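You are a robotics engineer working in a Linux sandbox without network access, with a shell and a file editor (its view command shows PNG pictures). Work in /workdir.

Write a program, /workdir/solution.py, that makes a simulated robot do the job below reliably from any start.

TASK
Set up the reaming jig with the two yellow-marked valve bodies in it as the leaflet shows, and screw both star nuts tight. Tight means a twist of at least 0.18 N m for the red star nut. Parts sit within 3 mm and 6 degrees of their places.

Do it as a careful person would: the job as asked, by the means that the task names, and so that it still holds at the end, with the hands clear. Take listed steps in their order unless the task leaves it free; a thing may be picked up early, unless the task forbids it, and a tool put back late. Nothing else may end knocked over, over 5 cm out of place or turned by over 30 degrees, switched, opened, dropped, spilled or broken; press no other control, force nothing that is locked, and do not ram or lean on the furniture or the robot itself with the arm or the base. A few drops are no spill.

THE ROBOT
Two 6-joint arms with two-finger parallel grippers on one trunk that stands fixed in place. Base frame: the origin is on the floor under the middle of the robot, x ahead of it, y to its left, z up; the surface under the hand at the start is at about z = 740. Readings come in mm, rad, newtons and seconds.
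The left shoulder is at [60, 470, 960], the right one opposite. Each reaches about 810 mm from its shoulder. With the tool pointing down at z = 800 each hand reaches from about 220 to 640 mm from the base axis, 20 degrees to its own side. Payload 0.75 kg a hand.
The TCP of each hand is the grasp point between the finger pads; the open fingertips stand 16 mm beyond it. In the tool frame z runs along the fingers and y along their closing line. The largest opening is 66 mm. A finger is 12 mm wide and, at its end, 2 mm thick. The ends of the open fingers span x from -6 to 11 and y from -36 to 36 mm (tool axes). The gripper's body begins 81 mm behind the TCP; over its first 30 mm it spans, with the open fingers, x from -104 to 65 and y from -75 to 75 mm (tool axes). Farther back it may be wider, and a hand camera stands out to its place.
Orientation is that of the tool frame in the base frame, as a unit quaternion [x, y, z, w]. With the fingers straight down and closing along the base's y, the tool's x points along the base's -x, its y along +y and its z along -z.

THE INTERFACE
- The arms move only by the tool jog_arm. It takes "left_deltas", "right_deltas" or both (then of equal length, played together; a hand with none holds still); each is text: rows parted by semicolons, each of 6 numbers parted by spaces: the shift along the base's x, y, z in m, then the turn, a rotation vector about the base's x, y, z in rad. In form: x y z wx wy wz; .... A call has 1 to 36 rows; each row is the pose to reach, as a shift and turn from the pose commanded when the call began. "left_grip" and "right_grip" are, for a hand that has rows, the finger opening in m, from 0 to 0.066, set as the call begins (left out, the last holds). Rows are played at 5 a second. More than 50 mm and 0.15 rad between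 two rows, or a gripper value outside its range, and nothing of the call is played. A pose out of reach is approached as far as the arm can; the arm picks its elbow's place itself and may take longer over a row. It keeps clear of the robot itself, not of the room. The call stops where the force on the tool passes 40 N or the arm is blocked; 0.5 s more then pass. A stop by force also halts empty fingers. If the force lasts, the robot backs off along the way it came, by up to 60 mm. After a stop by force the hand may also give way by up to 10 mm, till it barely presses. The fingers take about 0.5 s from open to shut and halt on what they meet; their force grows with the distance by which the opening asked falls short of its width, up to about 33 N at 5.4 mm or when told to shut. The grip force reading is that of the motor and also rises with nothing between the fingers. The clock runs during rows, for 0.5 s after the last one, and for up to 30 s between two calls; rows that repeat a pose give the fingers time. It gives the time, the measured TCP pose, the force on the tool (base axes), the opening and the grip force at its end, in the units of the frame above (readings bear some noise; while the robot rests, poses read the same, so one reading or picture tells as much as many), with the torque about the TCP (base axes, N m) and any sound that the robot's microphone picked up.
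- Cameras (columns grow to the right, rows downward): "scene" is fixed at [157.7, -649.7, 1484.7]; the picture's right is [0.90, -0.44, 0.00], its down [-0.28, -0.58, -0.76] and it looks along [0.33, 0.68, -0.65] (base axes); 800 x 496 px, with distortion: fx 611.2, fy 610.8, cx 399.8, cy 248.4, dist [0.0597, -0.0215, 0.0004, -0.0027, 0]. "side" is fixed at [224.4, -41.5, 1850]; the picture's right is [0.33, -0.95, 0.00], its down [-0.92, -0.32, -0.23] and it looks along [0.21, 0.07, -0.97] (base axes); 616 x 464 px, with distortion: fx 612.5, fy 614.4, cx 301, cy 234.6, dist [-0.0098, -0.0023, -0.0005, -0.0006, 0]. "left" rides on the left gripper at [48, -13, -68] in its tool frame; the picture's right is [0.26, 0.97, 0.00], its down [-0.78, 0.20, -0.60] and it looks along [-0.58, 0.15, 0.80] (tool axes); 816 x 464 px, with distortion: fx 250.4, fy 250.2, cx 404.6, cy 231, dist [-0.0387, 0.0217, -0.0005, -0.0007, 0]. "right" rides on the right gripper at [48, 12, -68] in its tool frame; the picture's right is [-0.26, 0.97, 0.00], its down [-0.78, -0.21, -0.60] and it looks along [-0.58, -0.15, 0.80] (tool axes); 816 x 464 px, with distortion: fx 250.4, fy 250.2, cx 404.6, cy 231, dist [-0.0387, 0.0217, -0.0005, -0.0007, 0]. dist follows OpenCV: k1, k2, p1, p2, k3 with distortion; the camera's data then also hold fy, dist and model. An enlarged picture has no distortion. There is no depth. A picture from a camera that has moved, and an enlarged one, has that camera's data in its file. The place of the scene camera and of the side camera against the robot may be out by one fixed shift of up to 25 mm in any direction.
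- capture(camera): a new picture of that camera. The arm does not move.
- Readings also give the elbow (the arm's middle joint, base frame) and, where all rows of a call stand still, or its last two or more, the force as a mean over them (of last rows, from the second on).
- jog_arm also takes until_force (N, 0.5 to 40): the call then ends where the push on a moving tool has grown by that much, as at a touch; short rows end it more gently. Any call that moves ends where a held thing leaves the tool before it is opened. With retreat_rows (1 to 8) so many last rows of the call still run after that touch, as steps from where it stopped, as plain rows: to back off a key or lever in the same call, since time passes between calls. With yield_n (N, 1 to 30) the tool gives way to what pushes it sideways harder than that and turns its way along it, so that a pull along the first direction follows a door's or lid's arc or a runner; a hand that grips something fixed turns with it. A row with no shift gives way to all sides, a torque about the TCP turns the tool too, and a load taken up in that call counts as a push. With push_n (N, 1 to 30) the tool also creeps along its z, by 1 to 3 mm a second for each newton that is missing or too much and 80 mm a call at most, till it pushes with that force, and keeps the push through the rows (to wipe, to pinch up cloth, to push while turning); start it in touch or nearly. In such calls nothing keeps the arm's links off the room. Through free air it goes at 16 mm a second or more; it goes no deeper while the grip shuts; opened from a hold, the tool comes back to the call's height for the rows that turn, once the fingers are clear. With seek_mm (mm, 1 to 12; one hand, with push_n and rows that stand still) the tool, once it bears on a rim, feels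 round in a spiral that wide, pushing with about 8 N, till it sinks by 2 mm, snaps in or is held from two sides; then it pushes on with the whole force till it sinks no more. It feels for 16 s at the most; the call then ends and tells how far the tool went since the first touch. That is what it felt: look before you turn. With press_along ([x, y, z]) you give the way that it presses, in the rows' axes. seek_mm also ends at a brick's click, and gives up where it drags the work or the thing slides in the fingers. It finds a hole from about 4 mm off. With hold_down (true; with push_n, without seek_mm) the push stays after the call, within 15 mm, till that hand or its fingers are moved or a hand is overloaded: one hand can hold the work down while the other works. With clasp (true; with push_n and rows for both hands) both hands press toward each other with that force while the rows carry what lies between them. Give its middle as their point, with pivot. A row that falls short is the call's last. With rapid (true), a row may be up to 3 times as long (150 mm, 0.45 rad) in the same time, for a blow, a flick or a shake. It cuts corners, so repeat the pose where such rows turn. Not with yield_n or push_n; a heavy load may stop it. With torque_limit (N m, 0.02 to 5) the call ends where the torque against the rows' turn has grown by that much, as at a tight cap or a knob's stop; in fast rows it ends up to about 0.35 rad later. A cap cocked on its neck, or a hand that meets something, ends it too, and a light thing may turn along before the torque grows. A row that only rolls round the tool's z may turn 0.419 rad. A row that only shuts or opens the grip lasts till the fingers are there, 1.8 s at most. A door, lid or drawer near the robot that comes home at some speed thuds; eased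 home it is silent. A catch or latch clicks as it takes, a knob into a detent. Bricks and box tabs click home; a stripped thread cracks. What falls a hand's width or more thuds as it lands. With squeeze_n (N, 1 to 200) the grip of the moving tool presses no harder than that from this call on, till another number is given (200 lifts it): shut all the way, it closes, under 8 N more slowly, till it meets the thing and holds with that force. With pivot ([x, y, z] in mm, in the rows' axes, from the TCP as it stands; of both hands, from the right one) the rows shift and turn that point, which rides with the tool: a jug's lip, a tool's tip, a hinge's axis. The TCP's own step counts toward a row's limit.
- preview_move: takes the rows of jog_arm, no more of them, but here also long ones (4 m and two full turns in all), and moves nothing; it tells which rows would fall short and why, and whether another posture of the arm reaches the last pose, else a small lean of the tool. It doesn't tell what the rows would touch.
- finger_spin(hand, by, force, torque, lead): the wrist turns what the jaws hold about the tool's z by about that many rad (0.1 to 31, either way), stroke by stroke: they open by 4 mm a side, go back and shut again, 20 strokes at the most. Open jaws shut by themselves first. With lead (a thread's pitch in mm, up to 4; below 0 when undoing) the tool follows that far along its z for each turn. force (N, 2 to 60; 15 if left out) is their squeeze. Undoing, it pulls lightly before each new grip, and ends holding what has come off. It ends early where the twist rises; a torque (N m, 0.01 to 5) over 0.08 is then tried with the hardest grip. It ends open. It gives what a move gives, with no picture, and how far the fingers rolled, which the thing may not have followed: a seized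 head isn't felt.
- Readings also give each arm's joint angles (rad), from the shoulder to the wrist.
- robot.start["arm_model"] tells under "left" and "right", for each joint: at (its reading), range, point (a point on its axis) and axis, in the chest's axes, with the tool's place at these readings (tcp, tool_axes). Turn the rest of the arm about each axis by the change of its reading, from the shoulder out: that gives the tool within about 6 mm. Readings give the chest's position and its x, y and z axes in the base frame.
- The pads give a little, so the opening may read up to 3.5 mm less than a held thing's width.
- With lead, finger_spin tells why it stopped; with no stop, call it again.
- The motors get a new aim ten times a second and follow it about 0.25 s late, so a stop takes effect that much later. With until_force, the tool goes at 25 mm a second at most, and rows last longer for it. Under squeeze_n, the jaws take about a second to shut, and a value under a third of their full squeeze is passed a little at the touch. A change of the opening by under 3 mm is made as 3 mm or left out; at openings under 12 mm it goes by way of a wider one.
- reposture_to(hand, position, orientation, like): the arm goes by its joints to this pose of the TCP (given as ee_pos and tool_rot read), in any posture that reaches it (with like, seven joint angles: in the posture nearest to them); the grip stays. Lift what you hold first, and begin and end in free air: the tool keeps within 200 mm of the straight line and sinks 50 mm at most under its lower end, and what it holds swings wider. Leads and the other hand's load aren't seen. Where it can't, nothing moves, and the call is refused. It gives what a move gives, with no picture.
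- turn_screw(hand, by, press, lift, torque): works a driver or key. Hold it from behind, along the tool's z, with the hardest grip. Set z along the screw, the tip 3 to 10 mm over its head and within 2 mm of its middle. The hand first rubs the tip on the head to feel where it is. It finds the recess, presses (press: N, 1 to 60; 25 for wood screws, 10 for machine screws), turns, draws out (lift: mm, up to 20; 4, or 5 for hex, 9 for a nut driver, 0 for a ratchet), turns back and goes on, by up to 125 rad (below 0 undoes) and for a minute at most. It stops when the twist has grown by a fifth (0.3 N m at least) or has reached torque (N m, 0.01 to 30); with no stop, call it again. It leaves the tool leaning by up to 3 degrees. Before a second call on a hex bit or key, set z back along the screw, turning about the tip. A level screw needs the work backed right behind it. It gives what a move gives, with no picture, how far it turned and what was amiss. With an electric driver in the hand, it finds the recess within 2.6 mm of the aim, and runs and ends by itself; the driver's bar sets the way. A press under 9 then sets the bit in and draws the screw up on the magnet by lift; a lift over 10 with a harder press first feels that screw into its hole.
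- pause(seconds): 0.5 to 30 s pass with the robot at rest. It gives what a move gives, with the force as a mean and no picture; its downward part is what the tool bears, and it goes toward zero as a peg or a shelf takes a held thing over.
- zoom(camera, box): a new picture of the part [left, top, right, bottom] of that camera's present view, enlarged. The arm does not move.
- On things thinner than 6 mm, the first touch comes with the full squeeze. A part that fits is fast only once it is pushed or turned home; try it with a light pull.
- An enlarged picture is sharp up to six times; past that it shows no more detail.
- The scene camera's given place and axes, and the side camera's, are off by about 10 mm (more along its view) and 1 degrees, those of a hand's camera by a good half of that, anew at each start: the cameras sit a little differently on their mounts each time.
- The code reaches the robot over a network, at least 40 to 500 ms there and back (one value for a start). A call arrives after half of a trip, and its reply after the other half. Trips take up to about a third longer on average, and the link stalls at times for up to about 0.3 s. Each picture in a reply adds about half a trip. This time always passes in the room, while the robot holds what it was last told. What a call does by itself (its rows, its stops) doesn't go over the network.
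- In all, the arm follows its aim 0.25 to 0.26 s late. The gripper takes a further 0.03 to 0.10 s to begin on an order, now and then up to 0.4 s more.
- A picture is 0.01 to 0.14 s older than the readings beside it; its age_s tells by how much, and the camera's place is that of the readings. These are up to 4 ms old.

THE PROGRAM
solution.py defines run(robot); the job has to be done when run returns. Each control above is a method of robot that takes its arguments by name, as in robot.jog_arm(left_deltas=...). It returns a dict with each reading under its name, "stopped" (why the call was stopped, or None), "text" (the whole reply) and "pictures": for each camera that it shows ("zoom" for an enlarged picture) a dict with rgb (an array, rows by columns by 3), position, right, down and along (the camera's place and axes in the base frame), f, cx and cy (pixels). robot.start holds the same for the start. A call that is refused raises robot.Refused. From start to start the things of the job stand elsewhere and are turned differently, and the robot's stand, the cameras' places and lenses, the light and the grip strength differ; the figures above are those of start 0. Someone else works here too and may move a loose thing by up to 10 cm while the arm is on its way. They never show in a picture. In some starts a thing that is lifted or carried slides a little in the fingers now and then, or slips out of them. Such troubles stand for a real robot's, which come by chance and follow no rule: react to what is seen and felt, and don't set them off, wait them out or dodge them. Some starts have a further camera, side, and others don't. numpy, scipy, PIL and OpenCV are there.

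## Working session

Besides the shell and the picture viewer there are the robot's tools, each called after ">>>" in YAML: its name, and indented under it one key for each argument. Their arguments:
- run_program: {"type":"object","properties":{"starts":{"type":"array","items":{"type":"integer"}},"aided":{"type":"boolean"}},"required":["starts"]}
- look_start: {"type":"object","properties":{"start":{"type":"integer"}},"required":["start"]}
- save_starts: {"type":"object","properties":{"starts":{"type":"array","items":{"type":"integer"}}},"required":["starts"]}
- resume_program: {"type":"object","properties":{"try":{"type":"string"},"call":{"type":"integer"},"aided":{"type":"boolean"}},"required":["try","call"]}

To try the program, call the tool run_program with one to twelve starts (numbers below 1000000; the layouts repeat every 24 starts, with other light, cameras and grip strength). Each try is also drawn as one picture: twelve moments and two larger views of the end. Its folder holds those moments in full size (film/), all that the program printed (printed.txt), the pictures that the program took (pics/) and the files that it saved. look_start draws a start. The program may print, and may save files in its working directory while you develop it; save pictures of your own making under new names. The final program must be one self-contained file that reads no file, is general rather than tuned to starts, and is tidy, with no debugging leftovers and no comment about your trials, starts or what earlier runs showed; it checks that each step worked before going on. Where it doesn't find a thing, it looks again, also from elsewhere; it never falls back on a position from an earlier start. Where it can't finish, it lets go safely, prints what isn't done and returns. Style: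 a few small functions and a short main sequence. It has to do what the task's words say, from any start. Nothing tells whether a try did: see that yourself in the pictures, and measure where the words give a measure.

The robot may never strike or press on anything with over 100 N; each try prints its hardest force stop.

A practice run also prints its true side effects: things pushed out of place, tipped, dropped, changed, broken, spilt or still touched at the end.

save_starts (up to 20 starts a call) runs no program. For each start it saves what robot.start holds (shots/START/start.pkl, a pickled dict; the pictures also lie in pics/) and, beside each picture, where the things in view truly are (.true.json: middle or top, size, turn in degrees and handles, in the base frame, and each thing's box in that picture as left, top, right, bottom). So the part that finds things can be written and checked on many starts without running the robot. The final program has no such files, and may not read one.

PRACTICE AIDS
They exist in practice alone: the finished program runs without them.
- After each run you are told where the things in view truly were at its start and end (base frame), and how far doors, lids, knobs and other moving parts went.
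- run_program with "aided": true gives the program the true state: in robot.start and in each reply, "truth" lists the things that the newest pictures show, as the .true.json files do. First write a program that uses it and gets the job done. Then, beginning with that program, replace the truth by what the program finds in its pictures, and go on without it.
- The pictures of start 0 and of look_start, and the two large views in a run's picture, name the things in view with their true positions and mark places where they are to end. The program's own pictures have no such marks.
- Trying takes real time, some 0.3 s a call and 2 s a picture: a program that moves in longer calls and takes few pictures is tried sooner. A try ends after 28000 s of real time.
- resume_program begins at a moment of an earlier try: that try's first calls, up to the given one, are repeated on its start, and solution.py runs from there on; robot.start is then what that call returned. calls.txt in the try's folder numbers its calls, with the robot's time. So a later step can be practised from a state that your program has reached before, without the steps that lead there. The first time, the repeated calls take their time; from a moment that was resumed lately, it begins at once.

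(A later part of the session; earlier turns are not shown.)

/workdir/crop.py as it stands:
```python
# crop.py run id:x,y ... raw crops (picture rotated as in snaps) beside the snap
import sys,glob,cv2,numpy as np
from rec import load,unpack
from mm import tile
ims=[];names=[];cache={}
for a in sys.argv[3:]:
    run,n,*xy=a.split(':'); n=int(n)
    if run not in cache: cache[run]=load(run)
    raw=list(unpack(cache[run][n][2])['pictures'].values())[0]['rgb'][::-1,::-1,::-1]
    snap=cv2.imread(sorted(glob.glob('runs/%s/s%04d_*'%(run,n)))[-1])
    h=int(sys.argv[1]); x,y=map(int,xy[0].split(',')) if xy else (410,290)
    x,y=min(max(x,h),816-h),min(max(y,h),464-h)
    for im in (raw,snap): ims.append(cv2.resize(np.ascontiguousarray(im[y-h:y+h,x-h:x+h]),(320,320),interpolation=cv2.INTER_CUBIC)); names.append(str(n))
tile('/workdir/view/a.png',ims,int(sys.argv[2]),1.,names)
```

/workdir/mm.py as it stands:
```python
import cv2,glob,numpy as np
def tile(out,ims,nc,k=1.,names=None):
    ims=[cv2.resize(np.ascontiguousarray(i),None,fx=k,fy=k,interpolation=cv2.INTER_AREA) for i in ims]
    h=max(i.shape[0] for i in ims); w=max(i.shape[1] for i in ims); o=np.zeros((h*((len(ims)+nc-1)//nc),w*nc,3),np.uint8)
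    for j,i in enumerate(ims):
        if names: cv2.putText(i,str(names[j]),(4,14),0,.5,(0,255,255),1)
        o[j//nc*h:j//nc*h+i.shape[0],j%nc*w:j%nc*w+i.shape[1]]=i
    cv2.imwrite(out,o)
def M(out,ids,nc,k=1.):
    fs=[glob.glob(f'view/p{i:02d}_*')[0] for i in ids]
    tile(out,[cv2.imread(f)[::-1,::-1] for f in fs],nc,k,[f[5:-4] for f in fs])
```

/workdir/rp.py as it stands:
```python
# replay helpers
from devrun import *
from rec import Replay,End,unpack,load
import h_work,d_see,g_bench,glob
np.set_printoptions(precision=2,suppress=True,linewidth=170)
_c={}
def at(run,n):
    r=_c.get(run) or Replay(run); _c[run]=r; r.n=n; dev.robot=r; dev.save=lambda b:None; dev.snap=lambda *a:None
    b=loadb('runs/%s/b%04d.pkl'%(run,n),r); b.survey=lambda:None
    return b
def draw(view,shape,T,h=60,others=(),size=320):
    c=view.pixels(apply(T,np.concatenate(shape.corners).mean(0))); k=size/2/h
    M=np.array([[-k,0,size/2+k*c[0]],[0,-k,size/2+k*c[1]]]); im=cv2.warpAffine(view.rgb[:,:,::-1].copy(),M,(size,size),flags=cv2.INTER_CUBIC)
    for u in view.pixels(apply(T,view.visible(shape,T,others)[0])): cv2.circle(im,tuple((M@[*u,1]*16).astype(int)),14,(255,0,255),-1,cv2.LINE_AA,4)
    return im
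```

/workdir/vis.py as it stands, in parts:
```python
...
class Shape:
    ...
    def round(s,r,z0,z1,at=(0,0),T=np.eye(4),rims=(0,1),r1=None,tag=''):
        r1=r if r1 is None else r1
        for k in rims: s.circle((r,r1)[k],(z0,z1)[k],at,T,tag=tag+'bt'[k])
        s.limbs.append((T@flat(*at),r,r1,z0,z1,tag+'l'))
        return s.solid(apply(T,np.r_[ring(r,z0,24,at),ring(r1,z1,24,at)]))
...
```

```bash
cd /workdir; cat src/b_models.py
```

```text
from a_geo import *  #dev


# ---------------------------------------------------------------- the hand and the things

TABLE, PLATE = 740., 20.
POCKET_DEPTH, VALVE_FOOT, STUD_TOP, THREAD, PITCH = 7., 13., 99., 6.9, 1.25
BRIDGE_FOOT = VALVE_FOOT + 51
BRIDGE_TOP = BRIDGE_FOOT + 12
POCKETS = [flat(x, y, 0, yaw) for x, y, yaw in
           [(x, 10, PI / 2) for x in (-77, -23, 23, 77)] + [(x, -17, 0) for x in (-50, 50)]]
TIP, PAD_X = 16., 3.4


def pair(x, z):
    return [flat(-x, 10, z), flat(x, 10, z)]


def block(x0, x1, y0, y1, z0, z1):
    return np.array(list(product((x0, x1), (y0, y1), (z0, z1))), float)


@lru_cache
def finger_shape(gap):
    """The fingers in the tool frame, with the edges that the hand's camera sees."""
    hand = Shape()
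    for k in (-1, 1):
        def finger(*points):
            return np.array([(x, k * (gap / 2 + y), z) for x, y, z in points])
        front, back = finger((8.5, .8, 16.8), (16.9, 18.9, -25)), finger((-1.6, 0, 16.8), (-24, 6.2, -45))
        for a, b in (front, back, finger((7.5, 0, 16.8), (-.6, 0, 16.8))):
            hand.line(a + .04 * (b - a), b - .04 * (b - a), .8)
        waist = finger((19, 5, -36), (19, 23, -36), (-21, 5, -36), (-21, 23, -36))
        hand.solid(finger((8.5, 0, 16.8), (8.5, .8, 16.8), (-1.6, 0, 16.8), (-1.6, .8, 16.8)), waist)
        hand.solid(waist, finger(*product((-28, 30), (6, 28), (-52, -60))),
                   finger(*product((-22, 22), (6, 29), (-77,))))
    return hand


@lru_cache
def palm_shape(side):
    """The gripper's body and camera in the tool frame."""
    hand = Shape().solid(block(-22, 22, -77, 77, -101, -76), block(-38, 33, -25, 25, -101, -76))
    hand.solid(block(30, 66, -12 - 13 * side, 12 - 13 * side, -96, -72))
    hand.solid(block(-116, -100, -26, 26, -122, -98), block(-75, -30, -26, 26, -138, -116))
    return hand.solid(block(-40, 35, -35, 35, -235, -101))


def studs_shape():
    studs = Shape()
    for T in pair(102, 0):
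        studs.barrel(7, 0, 4, T).barrel(4, 4, STUD_TOP - 1, T, rims=()).circle(3.3, STUD_TOP, T)
    return studs


def jig_shape():
    jig = studs_shape().prism(rectangle(300, 100, -PLATE), [0, 0, PLATE], 3)
    for pocket in POCKETS:
        jig.loop(apply(pocket, rectangle(33.6, 17.6, 0)), 2)
    for k in (-1, 1):
        jig.circle(7.5, 0, flat(132 * k, 10))
        for y in (-39, 39):
            jig.prism(apply(flat(138 * k, y, 0, PI / 2), ring(5.4, 0, 6)), [0, 0, 3], 2)
    return jig


def vee_shape():
    face = np.array([(x, -7, z) for x, z in ((0, 0), (15, 0), (15, 26), (11, 26), (0, 15))], float)
    vee = Shape().prism(np.r_[face[1:], face[3:0:-1] * [-1, 1, 1]], [0, 14, 0], solid=False)
    return vee.solid(face, face * [1, -1, 1]).solid(face * [-1, 1, 1], face * [-1, -1, 1])


def pillar_shape():
    pillar = Shape().barrel(6, -14, 0, rims=()).barrel(10, 0, 5.3).barrel(6, 5.3, 73, rims=(1,))
    return pillar.barrel(6, 73, 77, rims=(1,), r1=3.8)


def rack_shape():
    return Shape().prism(rectangle(100, 44, 0), [0, 0, 18], 3)


def valve_shape():
    valve = Shape().barrel(13.6, 38, 49.3, rims=()).barrel(13.6, 49.3, 51, rims=(1,), r1=12.2).circle(10.2, 51)
    valve.prism(ring(15.5, 28.2, 6)[:, [1, 0, 2]], [0, 0, 7.3]).solid(ring(12, 2), ring(12, 38))
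    for yaw in (0, PI, -PI / 2):
        T = flat(0, 0, 12, yaw) @ spin(0, PI / 2, 0)
        valve.barrel(10.4, 12, 23, T, rims=()).barrel(11.2, 24, 36.2, T, rims=())
        valve.barrel(11.2, 36.2, 38, T, rims=(1,), r1=9.4).circle(7.3, 38, T)
    return valve


def bridge_shape():
    bridge = Shape().prism(rectangle(292, 40, 0), [0, 0, 12], 2)
    for k, (x, r) in product((-1, 1), ((132, 7.4), (102, 5.8), (50, 11.2))):
        bridge.circle(r, 12, flat(k * x, 0))
    return bridge


def bush_shape():
    bush = Shape().barrel(10, 0, 11).barrel(14.7, 11, 22.4, rims=(0,))
    return bush.circle(14.35, 22.9).circle(8.45, 23).circle(7.15, 22.4).circle(7.3, 0)


def washer_shape():
    return Shape().barrel(12, 0, 7.8).circle(5.3, 8)


def nut_shape():
    star = ring(1, 0, 56) * (16.45 + 1.5 * np.cos(np.arange(56) * PI / 4))[:, None]
    nut = Shape().barrel(9.2, 0, 8.8, rims=(0,)).loop(star + [0, 0, 8.8], 9).loop(star + [0, 0, 18.1], 9)
    return nut.solid(ring(16.4, 8.8), ring(16.4, 18.1), ring(14, 19.8)).circle(8.8, 20).circle(5.3, 20)


ROUND = 48


class Kind:
    """A sort of thing. Its frame has the origin under its middle as it stands in the jig.

    turns: how many yaws are as good as each other; period: the yaw after which it looks the same;
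    holds: (yaw of the closing line, width, height of the fingertips); entry: the way from first touch to its seat;
    tipped: turns that lay it on its other faces.
    """

    def __init__(self, name, shape, colour, period, turns=1, holds=(), seats=(), entry=0., weight=0., tipped=()):
        self.name, self.shape, self.colour, self.period, self.turns = name, shape, colour, period, turns
        self.holds, self.seats, self.entry, self.weight = holds, seats, entry, weight
        self.choice = 2 * PI / turns if turns < ROUND else 0
        self.corners = np.concatenate(shape.corners)
        self.middle = (self.corners.min(0) + self.corners.max(0)) / 2
        self.radius = norm(self.corners - self.middle, axis=1).max()
        self.rests = [self.rest(R) for R in (np.eye(4), *tipped)]

    def rest(self, R):
        """The pose in which the thing, so turned, touches the ground above the origin."""
        return pose((*-apply(R, self.middle)[:2], -apply(R, self.corners)[:, 2].min())) @ R

    def turned(self, place, like, period=None):
        """Of the poses that look the same as this one, the nearest to another."""
        R, period = place[:3, :3].T @ like[:3, :3], self.period if period is None else period
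        yaw = math.atan2(R[1, 0] - R[0, 1], R[0, 0] + R[1, 1])
        return place @ spin(0, 0, round(yaw / period) * period if period else yaw)


ON_FACE, ON_END, UPSIDE_DOWN = spin(PI / 2, 0, 0), spin(0, PI / 2, 0), spin(PI, 0, 0)
JIG = Kind('jig', jig_shape(), 'steel', 2 * PI)
RACK = Kind('rack', rack_shape(), 'steel', PI)
RACK_HOLES = [flat(-25, 0, 18), flat(25, 0, 18)]
FULL_RACK = Kind('full rack', rack_shape().add(pillar_shape(), RACK_HOLES[0]).add(pillar_shape(), RACK_HOLES[1]),
                 'steel', PI)
VEE = Kind('vee block', vee_shape(), 'black', PI, 2, [(PI / 2, 30, 15), (0, 14, 11.5)],
           [raised(pocket, -POCKET_DEPTH) for pocket in POCKETS], POCKET_DEPTH, .7, [ON_FACE, ON_END, UPSIDE_DOWN])
PILLAR = Kind('guide pillar', pillar_shape(), 'steel', 0, ROUND, [(0, 12, 30), (0, 12, 54)], pair(132, 0), 14, .8,
              [spin(0, PI / 2 + .06, 0)])
VALVE = Kind('valve body', valve_shape(), 'brass', 2 * PI, 1, [(k * PI / 12, 27, 37.5) for k in range(24)],
             pair(50, VALVE_FOOT), 8, 2., [spin(.06 - PI / 2, 0, 0)])
BRIDGE = Kind('bridge plate', bridge_shape(), 'blue', PI, 2, [(0, 40, 2)], [flat(0, 10, BRIDGE_FOOT)],
              STUD_TOP - BRIDGE_FOOT, 3.4)
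BUSH = Kind('guide bush', bush_shape(), 'steel', 0, ROUND, [(0, 30, 13)], pair(50, BRIDGE_TOP - 11), 11, .5,
            [ON_END, UPSIDE_DOWN])
WASHER = Kind('washer', washer_shape(), 'brass', 0, ROUND, [(0, 24, 2)], pair(102, BRIDGE_TOP), STUD_TOP - BRIDGE_TOP,
              .3, [ON_END])
NUT = Kind('star nut', nut_shape(), 'red', 0, ROUND, [(0, 35, 8.5)], pair(102, BRIDGE_TOP + 8 + THREAD), 8, .3,
           [ON_END, UPSIDE_DOWN])
STEPS = [VEE, PILLAR, VALVE, BRIDGE, BUSH, WASHER, NUT]


class Thing:
    """A thing at its place.

    doubt: how poorly it was seen; seat: its seat in the jig once it is built in; sunk: how far it is screwed down.
    """

    def __init__(self, kind, place, doubt=0.):
        self.kind, self.place, self.doubt, self.seat, self.sunk = kind, place, doubt, None, 0.

    @property
    def middle(self):
        return apply(self.place, self.kind.middle)

    @property
    def upright(self):
        return self.place[2, 2] > .98

    def overlaps(self, other):
        return any(a.kind.shape.distance(apply(inv(a.place), [b.middle])) < 8
                   for a, b in ((self, other), (other, self)))
```

```bash
cd /workdir; sed -n 1,48p runs/041_start224/log.txt | cut -c1-170; sed -n 160,186p runs/041_start224/log.txt | cut -c1-250; python - <<'E'
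from rp import *
b=at('041_start224',508)
print('jig',b.jig.place[:3,3])
for t in b.things: print(t.kind.name,t.place[:3,3],t.seat is not None,round(t.doubt))
E
```

```text
  17    29   jig score 0.84
  17    29 jig <564.1 78.9 760.0 y-90.0 t0.0>
  17    29    cal 0.88 [0.8 0.3 -23.2] [-0.8 4.1 -0.1] 7.42
  17    29    cal 0.80 [-1.0 -1.5 -1.2] [-0.2 0.2 -0.0] 1.49
  17    29    cal 0.82 [-0.8 0.1 -0.5] [-0.0 0.0 0.0] 0.08
  17    29    cal 0.84 [-1.7 -1.6 -2.0] [-0.5 0.2 0.2] 6.43
  17    29    cal 0.85 [-0.4 -1.8 -1.8] [-0.4 -0.0 0.1] 3.20
  17    29    cal 0.83 [-1.5 -0.3 -0.9] [-0.1 0.3 -0.0] 2.46
  17    29    cal 0.81 [-0.9 -0.4 -0.8] [-0.1 -0.0 0.1] 0.83
  17    29 left [1.3 0.2 -0.3 -3.8 2.0 1.3] [10.8 -25.1 0.0 0.0 -0.0 -0.7]
  32    61   jig score 0.82
  32    61    cal 0.86 [32.0 -3.9 -15.9] [0.4 -3.4 2.8] 4.71
  32    61    cal 0.76 [-0.5 4.1 0.1] [0.6 -0.1 0.0] 2.69
  32    61    cal 0.77 [-0.8 1.0 1.6] [0.0 0.1 -0.0] 0.92
  32    61    cal 0.79 [0.2 0.6 0.4] [0.1 -0.2 0.1] 1.83
  32    61    cal 0.76 [-0.8 -0.1 0.7] [-0.1 0.1 -0.0] 0.80
  32    61    cal 0.76 [-1.4 -0.8 0.8] [-0.0 0.2 0.0] 1.36
  32    61 right [1.3 0.1 -0.2 -3.3 1.5 -1.4] [9.7 -18.2 0.1 0.1 0.1 -0.6]
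  32    61   new vee block <674.0 318.7 740.7 y28.3 t0.0> 1005.77 []
  32    61   new vee block <627.6 384.1 739.8 y161.6 t0.1> 937.77 []
  32    61   new vee block <494.7 474.3 739.4 y105.2 t0.1> 964.41 []
  32    61   new rack <505.7 311.6 739.6 y59.7 t0.1> 773.25 []
  32    61   new guide pillar <494.4 289.5 758.1 y59.7 t0.1> 773.25 []
  32    61   new guide pillar <519.0 332.7 757.8 y59.7 t0.2> 773.25 []
  32    61   new vee block <465.7 87.9 738.9 y148.0 t0.1> 633.97 []
  32    61   new vee block <463.3 163.5 738.7 y154.2 t0.2> 612.41 []
  32    61   new valve body <660.3 28.8 738.9 y3.8 t0.1> 654.76 []
  32    61   new washer <601.3 -199.3 739.1 y-0.0 t0.0> 676.21 []
  32    61   new vee block <655.1 78.0 739.5 y127.1 t0.2> 660.66 []
  32    61   new star nut <533.1 -122.4 738.5 y-0.0 t0.1> 498.08 []
  32    61   new guide bush <622.0 -298.5 739.6 y0.0 t0.1> 1458.33 []
  32    61   new valve body <750.2 -216.1 738.1 y94.5 t0.0> 910.13 []
  32    61   new washer <497.3 -210.3 739.7 y-0.0 t0.0> 1067.05 []
  32    61   new guide bush <471.6 -299.9 739.3 y0.0 t0.0> 1479.70 []
  32    61   new bridge plate <389.9 14.8 739.9 y87.1 t0.3> 404.33 []
  32    61   new star nut <393.0 -285.9 739.1 y-0.0 t0.0> 1061.45 []
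  32    61   new washer <793.8 -205.4 738.2 y0.0 t0.1> 918.15 []
  32    61 MOVE vee block <495.4 473.8 739.1 y103.9 t0.0> [77.0 10.0] <574.1 1.9 753.0 y0.0 t0.0> left 14 6.01 <492.6 485.0 763.1 y-76.1 t45.0> <562.5 1.9 776.9 y0.0 t45.
  35    93   fits 0.86 0.84
  35    93   locate <495.4 473.8 739.1 y103.9 t0.0> <496.5 472.1 739.2 y104.2 t0.8> 0.86
  38    99   gripped 13.70 14 [-0.2 -1.5 -0.6]
  43   115    cal 0.69 [-1.7 -1.3 -0.1] [-0.6 -0.1 -0.2] 7.36
  43   115   gone guide bush <615.3 -286.6 739.0 y0.0 t0.0>
  43   115   in hand 0.91 [-0.2 -0.1 -0.2] [-0.1 -1.4 0.4] 13.70
  48   123   lower [3.2 -3.0 -19.1] [0.2 0.3 -10.9] [0.1 0.4 -6.9] [-1.2 1.5 -7.2] [-1.2 1.6 -7.3] [-1.2 1.5 -7.6]
  50   124    cal 0.65 [-0.9 -0.4 0.7] [-0.3 -0.0 -0.2] 5.15
  50   124   in hand 0.92 [-0.2 0.1 0.7] [-0.0 1.1 -0.1] 13.70
  58   136   lower [-0.1 -0.2 -15.2] [-1.0 2.0 -12.8] [-0.2 0.7 -11.1] [0.5 0.7 -9.5] [1.2 -0.0 -3.9] [0.3 0.3 -1.1] [-0.5 1.0 -0.5] [-0.4 0.9 -0.6] [-0.6 1.0 -0.4]
 300   598   in hand 0.76 [0.2 0.1 -0.2] [-1.8 3.1 1.0] 26.80
 312   616   lower [-2.0 -0.3 -19.4] [1.5 0.1 -10.9] [0.4 -1.1 -9.9] [-1.1 0.8 -10.4] [-0.1 -0.4 -8.9] [-0.2 0.4 -6.8] [-0.2 0.2 -6.0] [-0.1 -0.1 -5.2] [-0.2 0.0 -5.2] [-1.6 1.1 -4.8] [-3.0 2.1 -4.9] [-4.0 2.1 -4.9] [-3.8 2.1 -5.1]
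 314   617    cal 0.80 [0.1 -0.2 -0.5] [-0.0 0.2 0.1] 3.80
 314   617   in hand 0.78 [0.0 0.1 0.5] [-1.6 2.4 1.4] 26.80
 322   630   lower [-0.9 1.3 -12.1] [1.6 1.0 -10.5] [0.7 -0.4 -8.7] [0.6 -0.7 -5.0] [-0.4 1.1 -4.6] [-0.8 1.3 -4.4] [-1.9 2.1 -4.2] [-3.5 3.3 -4.4] [-3.0 2.5 -4.4]
 324   632    cal 0.84 [-0.1 -0.1 -0.4] [0.1 0.3 0.1] 5.11
 324   632   in hand 0.77 [0.7 -0.0 -0.8] [-1.5 0.9 0.1] 26.80
 336   650   lower [1.4 -1.0 -15.0] [-0.5 0.7 -11.7] [-0.4 -0.2 -7.8] [-0.4 0.9 -6.0] [-2.9 1.6 -4.8] [-3.3 1.7 -5.1] [-2.3 0.4 -5.1] [-3.2 0.5 -4.2] [-3.5 1.9 -4.3] [-2.5 1.6 -4.6] [-3.5 3.1 -4.4] [-4.1 3.5 -4.1] [-2.1 -0.1 -4.5]
 338   652    cal 0.82 [-0.2 -0.2 -0.5] [0.1 0.3 0.1] 4.39
 338   652   in hand 0.72 [-0.1 0.1 0.4] [-0.1 -1.8 -1.1] 26.80
 357   678   lower [1.4 0.7 -12.3] [-0.8 -1.0 -10.8] [-1.5 0.3 -11.2] [1.0 -0.0 -11.5] [1.5 1.4 -11.1] [-0.2 -0.3 -11.9] [0.1 0.5 -9.7] [-0.3 -0.3 -5.6] [-0.2 -0.5 -5.8] [-2.2 1.9 -5.1] [-2.2 1.8 -5.1] [-1.8 1.1 -5.3] [-2.5 2.3 -5.2] [-3.2 2.7 -4.8] 
 359   679    cal 0.81 [0.1 -0.2 -0.6] [0.0 0.2 0.1] 3.50
 359   679   new guide bush <742.1 7.2 739.8 y-0.0 t0.1> 569.17 []
 359   679   in hand 0.75 [-0.2 0.1 0.3] [0.1 -2.3 -0.4] 26.80
 368   692   lower [-1.4 -0.7 -14.7] [-0.1 -1.4 -9.3] [-0.7 0.1 -9.2] [-0.3 0.0 -6.8] [-0.0 0.1 -5.3] [-0.4 1.3 -5.3] [-0.7 1.9 -5.1] [-1.2 3.8 -4.7] [-2.2 4.4 -4.4] [-3.1 4.4 -4.0]
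 370   694    cal 0.84 [-0.0 -0.2 -0.6] [-0.0 0.2 0.2] 3.40
 370   694   in hand 0.72 [0.1 0.0 -0.1] [0.1 -0.2 -0.4] 26.80
 384   713   lower [-0.1 -1.9 -12.8] [-0.7 -0.6 -9.8] [0.2 -0.1 -7.0] [-0.4 0.9 -6.7] [-0.3 1.1 -5.3] [-0.4 1.1 -5.1] [-0.3 1.3 -4.9] [-1.4 2.9 -4.9] [-2.2 3.5 -4.9] [-3.6 3.1 -3.6] [-3.2 2.9 -3.7] [-3.0 2.0 -3.5] [-2.5 2.1 -4.1] [-3.1 2.5 -4.0] [-3.
 386   715    cal 0.84 [-0.1 -0.4 -0.4] [-0.1 0.2 0.1] 2.48
 386   715   in hand 0.74 [-0.1 0.1 0.2] [-0.5 -2.8 0.8] 26.80
 397   731   lower [4.6 0.1 -15.9] [1.1 0.3 -11.9] [0.2 0.9 -11.8] [-0.4 -0.8 -11.7] [-1.4 1.5 -11.4] [0.3 1.1 -6.7] [0.3 1.1 -4.2] [-0.5 1.5 -4.2] [-1.2 1.8 -4.1] [-3.1 3.2 -3.7] [-4.3 3.9 -3.6] [-1.9 0.5 -3.8]
 399   732    cal 0.83 [-0.1 -0.2 -0.5] [0.0 0.2 0.1] 3.06
 399   732   in hand 0.77 [-0.0 -0.1 0.0] [0.3 -1.4 1.1] 26.80
 407   745   lower [3.4 2.8 -14.1] [2.5 1.2 -8.4] [-1.7 0.7 -6.6] [-1.4 -0.3 -3.9] [-1.7 -0.1 -3.9] [-1.8 0.1 -3.8] [-4.0 3.0 -3.3] [-4.1 3.1 -3.2] [-4.1 2.7 -2.8]
 410   749    cal 0.83 [0.0 -0.2 -0.2] [-0.1 0.1 0.1] 1.84
 410   749   new guide bush <616.3 -290.1 739.7 y0.0 t0.1> 885.93 []
 410   749   seat 0.89 [-0.1 -0.0 0.7] 0.28
jig [564.09  78.91 760.  ]
rack [505.73 311.48 740.95] False 463
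washer [ 601.62 -194.17  740.26] False 220
star nut [ 532.64 -118.27  737.79] False 199
washer [ 497.13 -205.91  738.65] False 394
star nut [ 390.98 -283.06  737.66] False 212
vee block [574.12   1.92 753.  ] True 135
vee block [574.06 155.92 753.  ] True 121
vee block [547.11  28.9  753.  ] True 127
vee block [574.1   55.92 753.  ] True 127
vee block [574.08 101.92 753.  ] True 136
vee block [547.07 128.9  753.  ] True 135
guide pillar [574.14 -53.08 760.  ] True 163
guide pillar [574.03 210.92 760.  ] True 163
guide bush [742.09   7.22 739.82] False 569
valve body [574.11  28.92 773.  ] True 144
guide bush [ 616.34 -290.12  739.68] False 886
valve body [574.07 128.92 773.  ] True 146
bridge plate [574.09  78.92 824.  ] True 128
guide bush [574.11  28.92 825.  ] True 132
```

View /workdir/runs/041_start224/film.png

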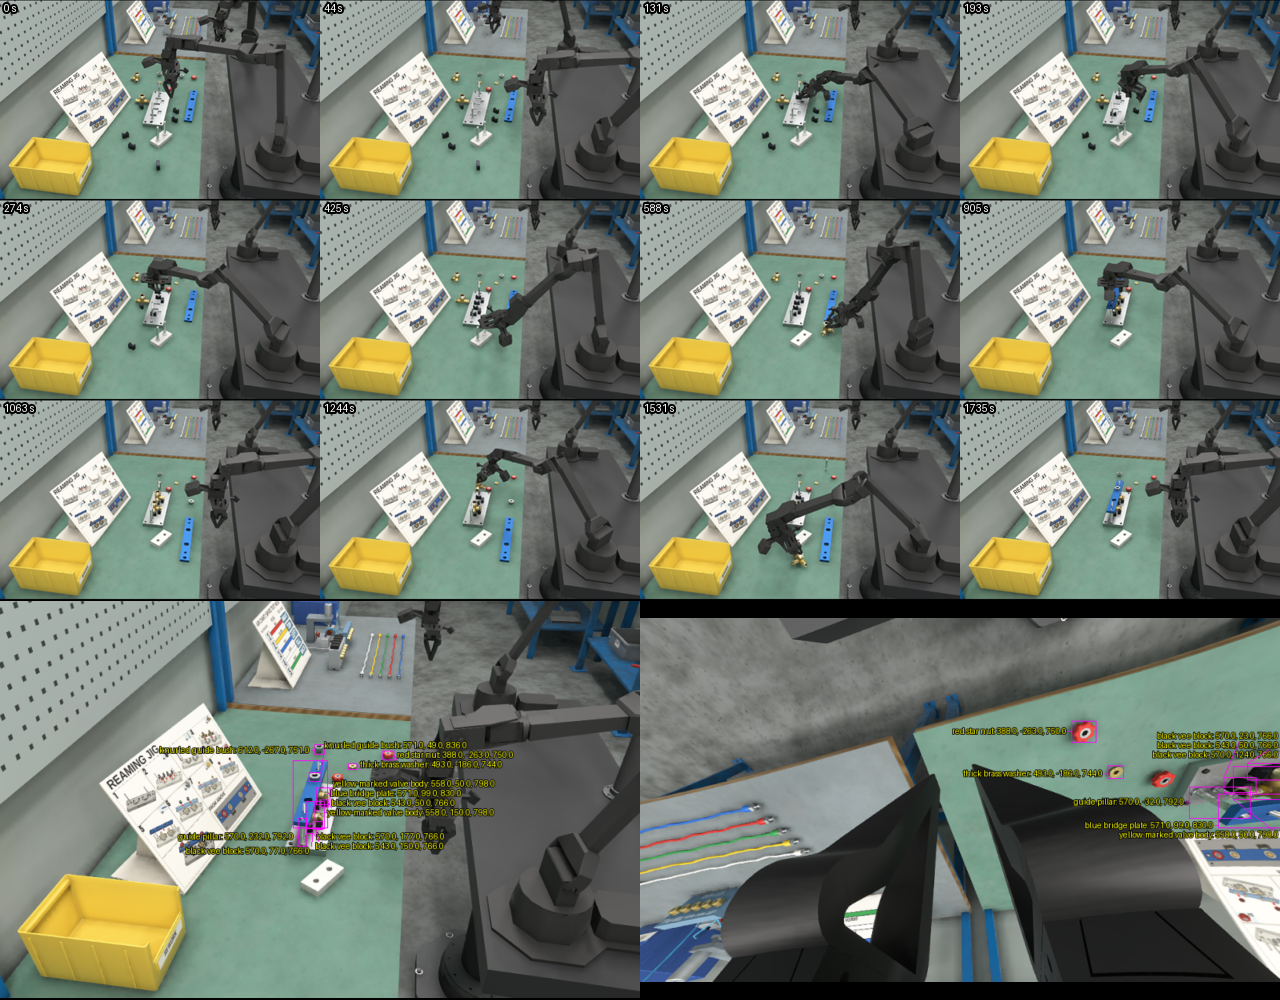

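```bash
cd /workdir; python tl.py 041_start224 2 1.0 0 359 410; cat src/d_see.py | sed -n 1,296p
```

```text
from c_arm import *  #dev


# ---------------------------------------------------------------- finding things

def colours(view):
    """Sorts the pixels by how they differ from the green mat."""
    tone = np.log(cv2.GaussianBlur(view.rgb.astype(np.float32), (0, 0), .7) + 10)
    hue = np.dstack([tone[..., 0] - tone[..., 1], tone[..., 2] - tone[..., 1], tone[..., 1]])
    green = (hue[..., 0] < -.15) & (hue[..., 1] < .03) & (view.rgb[..., 1] > 45)
    red, blue, light = np.moveaxis(hue - (np.median(hue[green], 0) if green.any() else (-.28, -.12, 4.9)), 2, 0)
    masks = {'mat': (np.hypot(red, blue) < .09) & (light > -.8), 'blue': (blue > .28) & (red < 0),
             'red': (red > .55) & (blue > -.08), 'brass': (blue < -.06) & (red > .1)}
    grey = ~np.any(list(masks.values()), 0)
    steel = grey & (light > -.65)
    return dict(masks, black=grey & (light < -.4), steel=steel, metal=steel | masks['brass'])


def camera(view):
    return view.arm.tool(view.q) @ view.arm.mount


def in_view(view, things):
    """The hand and the things as shapes with their poses before the camera."""
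    back = inv(camera(view))
    return [(view.hand, inv(view.arm.mount))] + [(thing.kind.shape, back @ thing.place) for thing in things]


def grown(mask, pixels):
    return cv2.dilate(mask.view(np.uint8), np.ones((2 * pixels + 1,) * 2, np.uint8)) > 0


def shrunk(mask, pixels):
    return ~grown(~mask, pixels)


def covered(view, shapes, grow):
    return grown(np.any([view.outline(shape, T) for shape, T in shapes], 0), grow)


def find_mount(views):
    """Where the camera sits on the hand, from the outlines of the fingers."""
    prior = spread(6, 6, 6, .012, .012, .012)
    told, fits = inv(views[0].arm.mount), []
    for view, x, y in product(views[:2], (-6, 0, 6), (-6, 0, 6)):
        fits.append(view.fit(view.hand, told, prior, (20, 8, 4), image=view.tones[..., 1].clip(0, 150),
                             start=told @ flat(x, y)))
    start = max(fits, key=lambda fit: fit[1])[0]
    fits = [view.fit(view.hand, told, prior, (4, 2), start=start) for view in views]
    good = [untwist(inv(start) @ T) for T, share, _ in fits if share > .7]
    if not good:
        raise Trouble('the fingers do not show in the picture')
    return inv(start @ twist(np.median(good, 0)))


def blobs(mask, hidden, neck=3):
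    """The separate patches of a mask, with their holes filled."""
    mask = cv2.morphologyEx((mask & ~hidden).astype(np.uint8), cv2.MORPH_CLOSE, np.ones((3, 3), np.uint8))
    mask = cv2.morphologyEx(mask, cv2.MORPH_OPEN, np.ones((neck, neck), np.uint8))
    for contour in cv2.findContours(mask, cv2.RETR_EXTERNAL, cv2.CHAIN_APPROX_SIMPLE)[0]:
        if cv2.contourArea(contour) > 40:
            yield (cv2.drawContours(np.zeros_like(mask), [contour], 0, 1, -1) > 0) & ~hidden


def centre_of(mask):
    m = cv2.moments(mask.view(np.uint8), True)
    return np.array([m['m10'], m['m01']]) / max(m['m00'], 1)


def spot_of(view, mask, level):
    """The point at a height that shows in the middle of a patch."""
    eye = camera(view)
    ray = eye[:3, :3] @ view.ray(centre_of(mask))
    return eye[:3, 3] + ray * (level - eye[2, 3]) / min(ray[2], -.05)


def match(view, kind, blob, hidden, floor=TABLE):
    """Stands a thing on a floor so that it covers a patch. Gives how well it does, its pose and the share in view."""
    eye, area, rest = camera(view), np.count_nonzero(blob), kind.rests[0]
    back, level = inv(eye), floor + apply(rest, kind.middle)[2]

    def trial(x, y, yaw):
        place = flat(x, y, floor, yaw) @ rest
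        mask = view.outline(kind.shape, back @ place) & ~hidden
        both = np.count_nonzero(mask & blob)
        return both / (area + np.count_nonzero(mask) - both), place, mask, np.array([x, y, yaw])

    def centred(yaw):
        tried = trial(*target[:2], yaw)
        return trial(*(2 * target - spot_of(view, tried[2], level))[:2], yaw) if tried[0] > .1 else tried

    target = spot_of(view, blob, level)
    size = area * (apply(back, target)[2] / view.focal[0] / kind.radius) ** 2
    if not .25 < size < 8 or norm(target[:2] - eye[:2, 3]) > 2.2 * (eye[2, 3] - TABLE):
        return 0., None, 0.
    best = max(map(centred, np.arange(0, kind.period + 1e-6, PI / 9)), key=lambda tried: tried[0])
    steps = np.diag([kind.radius / 12, kind.radius / 12, .15 * (kind.period > 0)])
    for step in (2 * steps, steps, steps / 2, steps / 4, steps / 8) if best[0] > .3 else ():
        for move in (*step, *-step):
            while (tried := trial(*best[3] + turn(0, 0, best[3][2]) @ move))[0] > best[0]:
                best = tried
    whole = np.count_nonzero(view.outline(kind.shape, back @ best[1]))
    shown = view.inside(view.pixels(apply(back @ best[1], kind.corners))).mean()
    return best[0], best[1], shown * np.count_nonzero(best[2]) / max(whole, 1)


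def fit_thing(view, kind, T, prior, reaches, others, start=None):
    """Fits a thing's edges, a star nut's with its lobes in several positions. Gives the share found and the pose."""
    fits = []
    for R in [spin(0, 0, k * PI / 14) for k in range(4 if kind is NUT else 1)]:
        turned = adjoint(R.T) @ prior @ adjoint(R.T).T + spread(0, 0, 0, 0, 0, .1 * (kind is NUT))
        first = (T if start is None else start) @ R
        fit, share, _ = view.fit(kind.shape, T @ R, turned, reaches, others, start=first, faint=2.5)
        fits.append((share, kind.turned(fit, T)))
    return max(fits, key=lambda fit: fit[0])


def refine(view, kind, place, others, slack=3., sink=2., lean=.008):
    """Fits a standing thing's edges. Gives its pose and the share of edges found."""
    eye = camera(view)
    T = inv(eye) @ place
    level = adjoint(inv(place) @ pose(apply(place, kind.middle)))
    yaw = slack / 20 if kind.period or place[2, 2] < .9 else 1e-4
    prior = level @ spread(slack, slack, sink, lean, lean, yaw) @ level.T
    reach = min(12, max(3, slack * view.focal[0] / norm(T[:3, 3])))
    share, T = fit_thing(view, kind, T, prior, (reach, max(reach / 2, 2), 2), others)
    return eye @ T, share


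def sightings(view, masks, kinds, known):
    """The things of these kinds that lie on the mat in a picture, apart from the known ones."""
    others, found = in_view(view, known), []
    hidden, back = covered(view, others, 3), inv(camera(view))
    for colour in ('blue', 'red', 'brass', 'black', 'metal'):
        for blob in blobs(masks[colour], hidden):
            # Glare turns brass white, but never all of it.
            sort = colour if colour != 'metal' else 'brass' if masks['brass'][blob].mean() > .04 else 'steel'
            fits = [(*match(view, kind, blob, hidden), kind) for kind in kinds if kind.colour == sort]
            overlap, place, _, kind = max((fit for fit in fits if fit[2] > .55), key=lambda fit: fit[0],
                                          default=(0,) * 4)
            if overlap < .62:
                continue
            place, share = refine(view, kind, place, others)
            around = view.outline(kind.shape, back @ place, 6) & ~view.outline(kind.shape, back @ place, 2)
            free = np.count_nonzero(around & ~hidden) / (np.count_nonzero(around) + 1)
            if share > .45 and free > (.85 if kind is WASHER else .3) and masks['mat'][around & ~hidden].mean() > .6:
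                found.append(Thing(kind, place, norm(apply(back, place[:3, 3])) / overlap ** 2 / free))
                hidden = hidden | view.outline(kind.shape, back @ place, 1)
    return found


def marks(view, T):
    """The pixels of the jig's plate that show sharp edges other than its own."""
    own = np.zeros(view.rgb.shape[:2], bool)
    own[tuple(view.pixels(apply(T, view.visible(JIG.shape, T, ())[0])).round().astype(int).T[::-1])] = True
    sharp = np.abs(view.tones - cv2.GaussianBlur(view.tones, (0, 0), 2)).mean(2) > 6
    return sharp & view.outline(Shape().solid(block(-147, 147, -47, 49, -1, 0)), T) & ~grown(own, 3)


class Sight:
    """A patch in a picture that may be a thing, lying in whatever way."""

    def __init__(self, view, blob, hidden, others):
        self.view, self.blob, self.hidden, self.others = view, blob, hidden, others
        self.eye, self.centre = camera(view), centre_of(blob)

    @cached_property
    def edges(self):
        """For eight directions, how strong an edge runs that way through each pixel."""
        x, y = (cv2.Sobel(self.view.tones, cv2.CV_32F, *order) / 8 for order in ((1, 0), (0, 1)))
        power = np.array([((y * math.cos(a) - x * math.sin(a)) ** 2).mean(2) for a in np.arange(8) * PI / 8])
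        return np.sqrt(power) * (power / (power + np.roll(power, 4, 0) + 1e-6)) ** 3 * ~self.hidden

    def plane(self):
        """The normal of the plane through the eye and the patch's long axis."""
        pixels = np.argwhere(self.blob)[:, ::-1]
        rays = unit(np.array([self.view.ray(pixel) for pixel in pixels[::len(pixels) // 300 + 1]]))
        return self.eye[:3, :3] @ np.linalg.svd(rays)[2][2]

    def trace(self, kind, place):
        """The directions, rows and columns of a thing's edges."""
        T = inv(self.eye) @ place
        points, ways = self.view.visible(kind.shape, T, ())
        uv = self.view.pixels(apply(T, points))
        du, dv = (self.view.pixels(apply(T, points + ways)) - uv).T
        return np.round(np.arctan2(dv, du) * 8 / PI).astype(int) % 8, *uv.round().astype(int).T[::-1]

    def seek(self, kind, place):
        """Moves a thing's edges about over the picture's. Gives the best agreement and the pixel of its middle then."""
        k, v, u = (a[:, None, None] for a in self.trace(kind, place))
        steps, (width, height) = np.arange(-12, 13), self.view.size
        found = self.edges[k, (v + steps[:, None]).clip(0, height - 1), (u + steps).clip(0, width - 1)]
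        scores = cv2.GaussianBlur((found / (found + 8)).sum(0) / (len(k) + 5), (0, 0), .7)
        _, best, _, shift = cv2.minMaxLoc(scores)
        return best, self.view.pixels(apply(inv(self.eye) @ place, kind.middle)) + shift - 12

    def explained(self, kind, place):
        """The share of the patch's edges that a thing's edges account for."""
        drawn, inside = np.zeros(self.edges.shape, bool), grown(self.blob, 3)
        drawn[self.trace(kind, place)] = True
        near = np.array([grown(drawn[k] | drawn[k - 1] | drawn[k - 7], 2)[inside] for k in range(8)])
        strength = self.edges[:, inside] ** 1.5
        return (strength * near).sum() / strength.sum()

    def cover(self, kind, place):
        """How well a thing's outline agrees with the patch. Steel mirrors the mat, so its patch may lack parts."""
        mask = self.view.outline(kind.shape, inv(self.eye) @ place) & ~self.hidden
        lacking = (.4 if kind.colour == 'steel' else 1) * np.count_nonzero(mask & ~self.blob)
        return np.count_nonzero(mask & self.blob) / (np.count_nonzero(self.blob) + lacking)


def crossing(sights, pixels=None, level=None):
    """The point nearest to the rays through the patches' middles or other pixels, at a given height or at any."""
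    pixels = pixels or [sight.centre for sight in sights]
    rays = [unit(sight.eye[:3, :3] @ sight.view.ray(pixel)) for sight, pixel in zip(sights, pixels)]
    weights = [np.eye(3) - np.outer(ray, ray) for ray in rays] + [spread(.001, .001, 100 if level else .001)]
    origins = [sight.eye[:3, 3] for sight in sights] + [np.array([0, 0, level or TABLE])]
    return np.linalg.solve(sum(weights), sum(W @ origin for W, origin in zip(weights, origins)))


def guess_poses(kind, sights, turns, floor=None, middles=None):
    """The few turns of a thing that suit the pictures best, each at its best place on a floor or anywhere."""
    guesses, resting = [], floor is not None
    for R, middle in product(turns, middles or [None]):
        level = floor - ((kind.corners - kind.middle) @ R[2]).min() if resting else None
        place = pose(crossing(sights, level=level) if middle is None else middle, R) @ pose(-kind.middle)
        scores, pixels = zip(*(sight.seek(kind, place) for sight in sights))
        guesses.append((sum(scores), pose(crossing(sights, pixels, level), R) @ pose(-kind.middle)))
    return [(place, resting) for _, place in sorted(guesses, key=lambda guess: guess[0])[-(4 if resting else 8):]]


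def guess_leaning(kind, sights):
    """Poses of a long thing on the line that the long axes of its patches have in common."""
    normals, point = np.array([sight.plane() for sight in sights]), crossing(sights)
    misses = [normal @ (sight.eye[:3, 3] - point) for normal, sight in zip(normals, sights)]
    point += np.linalg.lstsq(normals, misses, .1)[0]
    way = np.linalg.svd(normals)[2][2]
    frame = turn(0, 0, math.atan2(way[1], way[0])) @ turn(0, -math.asin(way[2]), 0)
    turns = [frame @ turn(0, pitch, yaw) @ turn(0, 0, flip) @ kind.rests[-1][:3, :3]
             for pitch, yaw, flip in product(*[np.array([-4., 0, 4]) / kind.radius] * 2, (0, PI))]
    return guess_poses(kind, sights, turns, middles=[point + way * x for x in np.arange(-kind.radius, kind.radius, 12)])


def pose_from(kind, sights, floors):
    """How a thing lies, from its patches in several pictures. Gives how well that fits, and the pose."""
    guesses, results = guess_poses(kind, sights, Rotation.random(500, random_state=1).as_matrix()), []
    guesses += guess_leaning(kind, sights) if kind in (PILLAR, BRIDGE) else []
    for rest, floor in product(kind.rests, floors):
        yaws = np.arange(0, (kind.period if abs(rest[2, 2]) > .9 else 2 * PI) + .01, PI / 18)
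        guesses += guess_poses(kind, sights, [turn(0, 0, yaw) @ rest[:3, :3] for yaw in yaws], floor)
    matches = [match(sight.view, kind, sight.blob, sight.hidden, floor) for sight, floor in product(sights, floors)]
    for place, resting in guesses + [(place, True) for overlap, place, _ in matches if overlap > .5]:
        fits = [refine(sight.view, kind, place, sight.others, lean=.008 if resting else .1) for sight in sights]
        place = max(fits, key=lambda fit: fit[1])[0]
        fits = [refine(sight.view, kind, place, sight.others, 1.5) for sight in sights]
        merits = [(share, sight.explained(kind, seen), sight.cover(kind, seen))
                  for sight, (seen, share) in zip(sights, fits)]
        results.append((np.mean(merits) + .04 * resting, place))
        dev.guesses.append((results[-1][0], np.mean(merits, 0), place, resting))  #dev
    return max(results, key=lambda result: result[0])


def calibrate(view, jig, shape, others, reach=8, start=None):
    """Fits the jig's edges and teaches the arm by them. Gives the jig's pose as the hand reckons it, or None."""
    arm = view.arm
    J, prior = arm.uncertainty(view.q, jig)
    expected = inv(camera(view)) @ jig
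    fits = [view.fit(shape, expected, prior, (reach, reach / 2, 4, 2), others, start=start)]
    if 0 < fits[0][1] < .7:
        fits += [view.fit(shape, expected, prior, (wide, wide / 2, 4, 2), others, start=start)
                 for wide in (2 * reach, 3 * reach)]
    T, share, posterior = max(fits, key=lambda fit: fit[1])
    shift = -untwist(inv(expected) @ T)
    log('   cal', share, shift[:3], np.degrees(shift[3:]), shift @ inv(prior) @ shift) if share else 0  #dev
    if share < .5 or shift @ inv(prior) @ shift > 60:
        return None
    arm.learn(J, prior, shift, posterior)
    return camera(view) @ T


def find_jig(views):
    """The picture that shows the jig best and the jig's pose before that camera, or None."""
    fits = []
    for view in views:
        hand = in_view(view, [])
        hidden = covered(view, hand, 3)
        for blob in blobs(colours(view)['steel'], hidden, 9):
            overlap, place, shown = match(view, JIG, blob, hidden)
            for yaw, wide in product((0, PI), (1, 2)) if overlap > .6 and shown > .55 else ():
                T = inv(camera(view)) @ place @ flat(0, 0, 0, yaw)
                prior = wide ** 2 * spread(10, 10, 10, .04, .04, .04)
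                T, share, _ = view.fit(JIG.shape, T, prior, (12 * wide, 8 * wide, 6, 4, 2), hand)
                fits.append((share * overlap ** .5, view, T))
    score, view, T = max(fits, key=lambda fit: fit[0], default=(0, None, None))
    log('  jig score', score)  #dev
    return (view, T) if score > .55 else None
```

View /workdir/view/a.png

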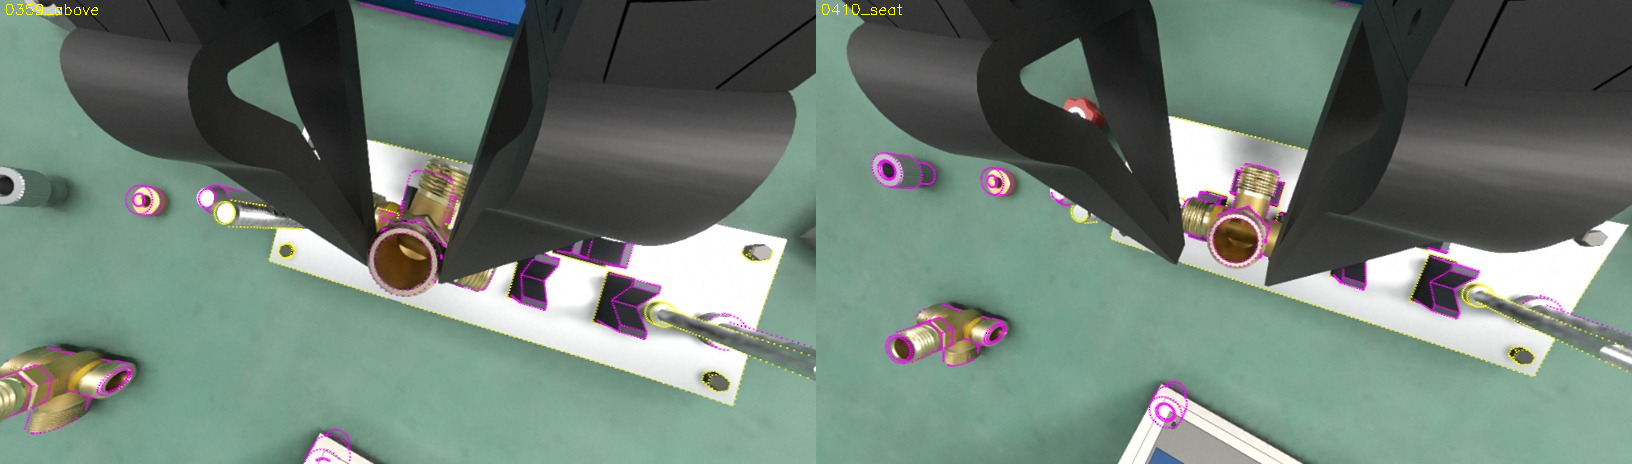

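```bash
cd /workdir; cat t49.py; sed -n 154,160p runs/041_start224/log.txt | cut -c1-250; for d in runs/041_* runs/040_*; do awk -v d=$d '/MOVE/{if(n>2)print d,k,n,c; k=$4" "$5; n=0; c=$1} /lower/{n++} END{if(n>2)print d,k,n,c}' $d/log.txt; done
```

```text
# first in-hand fit and gap vs outcome
import glob,re,numpy as np,collections
R=collections.defaultdict(list)
for f in sorted(glob.glob('runs/03[5-8]_*/log.txt')+glob.glob('runs/04*/log.txt')):
    cur=None
    for l in open(f):
        w=l.split()
        if ' MOVE ' in l:
            cur=dict(f=f[5:17],n=int(w[0]),relay='relay' in l,hand=[],low=0,res='',width=float(re.search(r'(left|right) (\d+)',l)[2])); R[re.search(r'MOVE ([a-z ]+) <',l)[1]].append(cur)
        elif cur is None or cur['res']: pass
        elif 'in hand' in l: cur['hand'].append((float(w[4]),float(w[-1])))
        elif '  lower ' in l: cur['low']+=1
        elif 'TROUBLE' in l: cur['res']=l.split('TROUBLE')[1].strip()[-16:]
for k,rs in R.items():
    rs=[r for r in rs if r['hand'] and not r['relay']]
    s=np.array([r['hand'][0][0] for r in rs]); g=np.array([r['hand'][0][1]-r['width'] for r in rs])
    print(k,len(rs),'share pct',np.percentile(s,[1,5,25,50]).round(2),'gap',np.percentile(g,[1,25,50,75,95,99]).round(1))
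    for r,a,b in zip(rs,s,g):
        if r['low']>2 or a<.6 or b>np.median(g)+1.6: print('    ',r['f'],r['n'],'%.2f %.1f'%(a,b),r['low'],r['res'])
 289   571 MOVE valve body <401.0 229.5 740.8 y-89.7 t0.2> [50.0 10.0] <574.1 28.9 773.0 y-90.0 t0.0> left 27 2.42 <390.1 229.5 791.5 y0.4 t40.8> <563.0 28.9 823.6 y0.0 t41.0>
 293   584    cal 0.86 [-1.5 0.8 -0.9] [0.1 0.2 0.1] 5.70
 293   584   fits 0.64 0.68
 293   584   locate <401.0 229.5 740.8 y-89.7 t0.2> <401.4 228.7 740.2 y-90.7 t0.7> 0.64
 296   590   gripped 26.80 27 [-0.6 0.3 -1.1]
 300   598    cal 0.83 [0.0 -0.1 -0.3] [0.0 0.3 0.1] 4.41
 300   598   in hand 0.76 [0.2 0.1 -0.2] [-1.8 3.1 1.0] 26.80
runs/041_start189 vee block 3 64
runs/041_start223 vee block 5 92
runs/041_start223 star nut 5 573
runs/041_start224 vee block 3 83
runs/041_start224 valve body 8 289
runs/041_start247 washer <669.9 3 548
runs/041_start260 guide pillar 3 189
runs/040_start212 vee block 10 120
runs/040_start213 washer <367.6 3 428
runs/040_start215 valve body 7 259
runs/040_start220 valve body 3 326
runs/040_start222 valve body 7 264
```

```bash
cd /workdir; grep -A14 -E "^ 259 .*MOVE" runs/040_start215/log.txt | cut -c1-200; grep -A14 -E "^ 264 .*MOVE" runs/040_start222/log.txt | cut -c1-200; python crop.py 110 6 041_start224:273 041_start224:282 041_start224:293 041_start224:300 041_start224:399 041_start224:410
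```

```text
 259   537 MOVE valve body <652.9 -73.4 739.3 y-4.2 t0.3> [50.0 10.0] <533.9 11.4 773.0 y-89.2 t0.0> right 27 5.20 <648.8 -85.4 791.2 y86.1 t42.8> <522.9 11.3 823.6 y0.8 t41.0>
 263   547    cal 0.84 [0.4 0.4 -1.3] [0.2 0.0 0.1] 3.44
 263   547   fits 0.41 0.90
 263   547   locate <652.9 -73.4 739.3 y-4.2 t0.3> <650.4 -70.8 741.4 y-0.9 t0.0> 0.90
 266   553    settle [-0.5 0.4 -0.4]
 267   555   gripped 28.70 27 [-0.5 0.2 -0.6]
 272   572    cal 0.79 [0.1 -0.1 0.1] [-0.0 0.0 -0.0] 0.12
 272   572   in hand 0.73 [-1.9 0.1 3.6] [0.3 5.6 0.4] 27.00
 277   579   lower [-3.5 -0.1 -16.5] [0.3 2.1 -8.6] [0.4 2.1 -7.1] [-0.9 -0.5 -7.0] [-1.0 -0.6 -6.9] [-1.4 -1.0 -6.9]
 279   581    cal 0.80 [0.1 0.2 0.1] [0.0 0.0 0.0] 0.16
 279   581   in hand 0.76 [-0.1 -0.1 0.6] [0.7 3.8 -0.4] 27.00
 284   589   lower [-3.2 -0.6 -16.7] [2.1 0.8 -7.8] [-0.4 -0.6 -5.7] [-0.5 -0.6 -5.8] [-0.7 -0.8 -5.8] [-0.8 -0.8 -5.7]
 286   591    cal 0.81 [0.2 0.0 0.1] [0.0 -0.0 0.0] 0.12
 286   591   in hand 0.75 [0.1 0.0 -0.2] [0.3 0.1 -0.0] 27.00
 291   599   lower [2.9 0.1 -14.2] [-0.7 0.2 -10.5] [-1.2 0.7 -5.7] [-2.6 0.5 -5.7] [-2.8 0.3 -5.6] [-2.9 0.3 -5.6]
 264   508 MOVE valve body <436.7 -398.1 739.7 y150.3 t0.4> relay <328.0 12.0 739.2 y-135.0 t0.0> right 27 2.86 <438.6 -398.0 794.3 y-179.7 t7.7> <328.4 13.5 793.7 y-105.0 t8.0>
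 269   525   fits 0.80 0.81
 269   525   locate <436.7 -398.1 739.7 y150.3 t0.4> <438.8 -397.3 740.5 y150.3 t0.7> 0.80
 272   530    settle [1.7 -1.0 0.4]
 273   532    settle [-0.7 -0.7 -0.0]
 274   533   gripped 27.70 27 [-1.2 -0.4 0.2]
 278   543    cal 0.91 [1.7 0.2 -1.7] [-0.1 -0.3 -0.1] 8.83
 278   543   in hand 0.75 [-0.1 0.2 -0.2] [0.4 -0.6 -0.4] 27.70
 281   549   lower [1.0 -0.7 -11.0] [-0.2 0.5 -3.8] [-1.1 -1.7 -3.3] [-1.8 -3.2 -3.3]
 283   550    cal 0.93 [1.0 0.1 -1.0] [-0.0 -0.2 -0.1] 4.15
 283   550   in hand 0.78 [0.1 0.0 -0.2] [0.5 -0.6 -0.1] 27.70
 286   556   lower [1.7 4.1 -6.9] [0.2 0.5 -3.5] [-1.2 -2.2 -3.5] [-1.2 -2.1 -3.4]
 288   557    cal 0.93 [0.4 0.5 0.0] [0.1 -0.1 -0.0] 1.66
 288   557   in hand 0.79 [-0.0 0.0 -0.1] [0.1 -1.4 -0.2] 27.70
 291   563   lower [2.6 2.1 -9.3] [0.2 0.2 -3.7] [-0.6 -1.5 -3.2] [-0.6 -1.5 -3.0]
```

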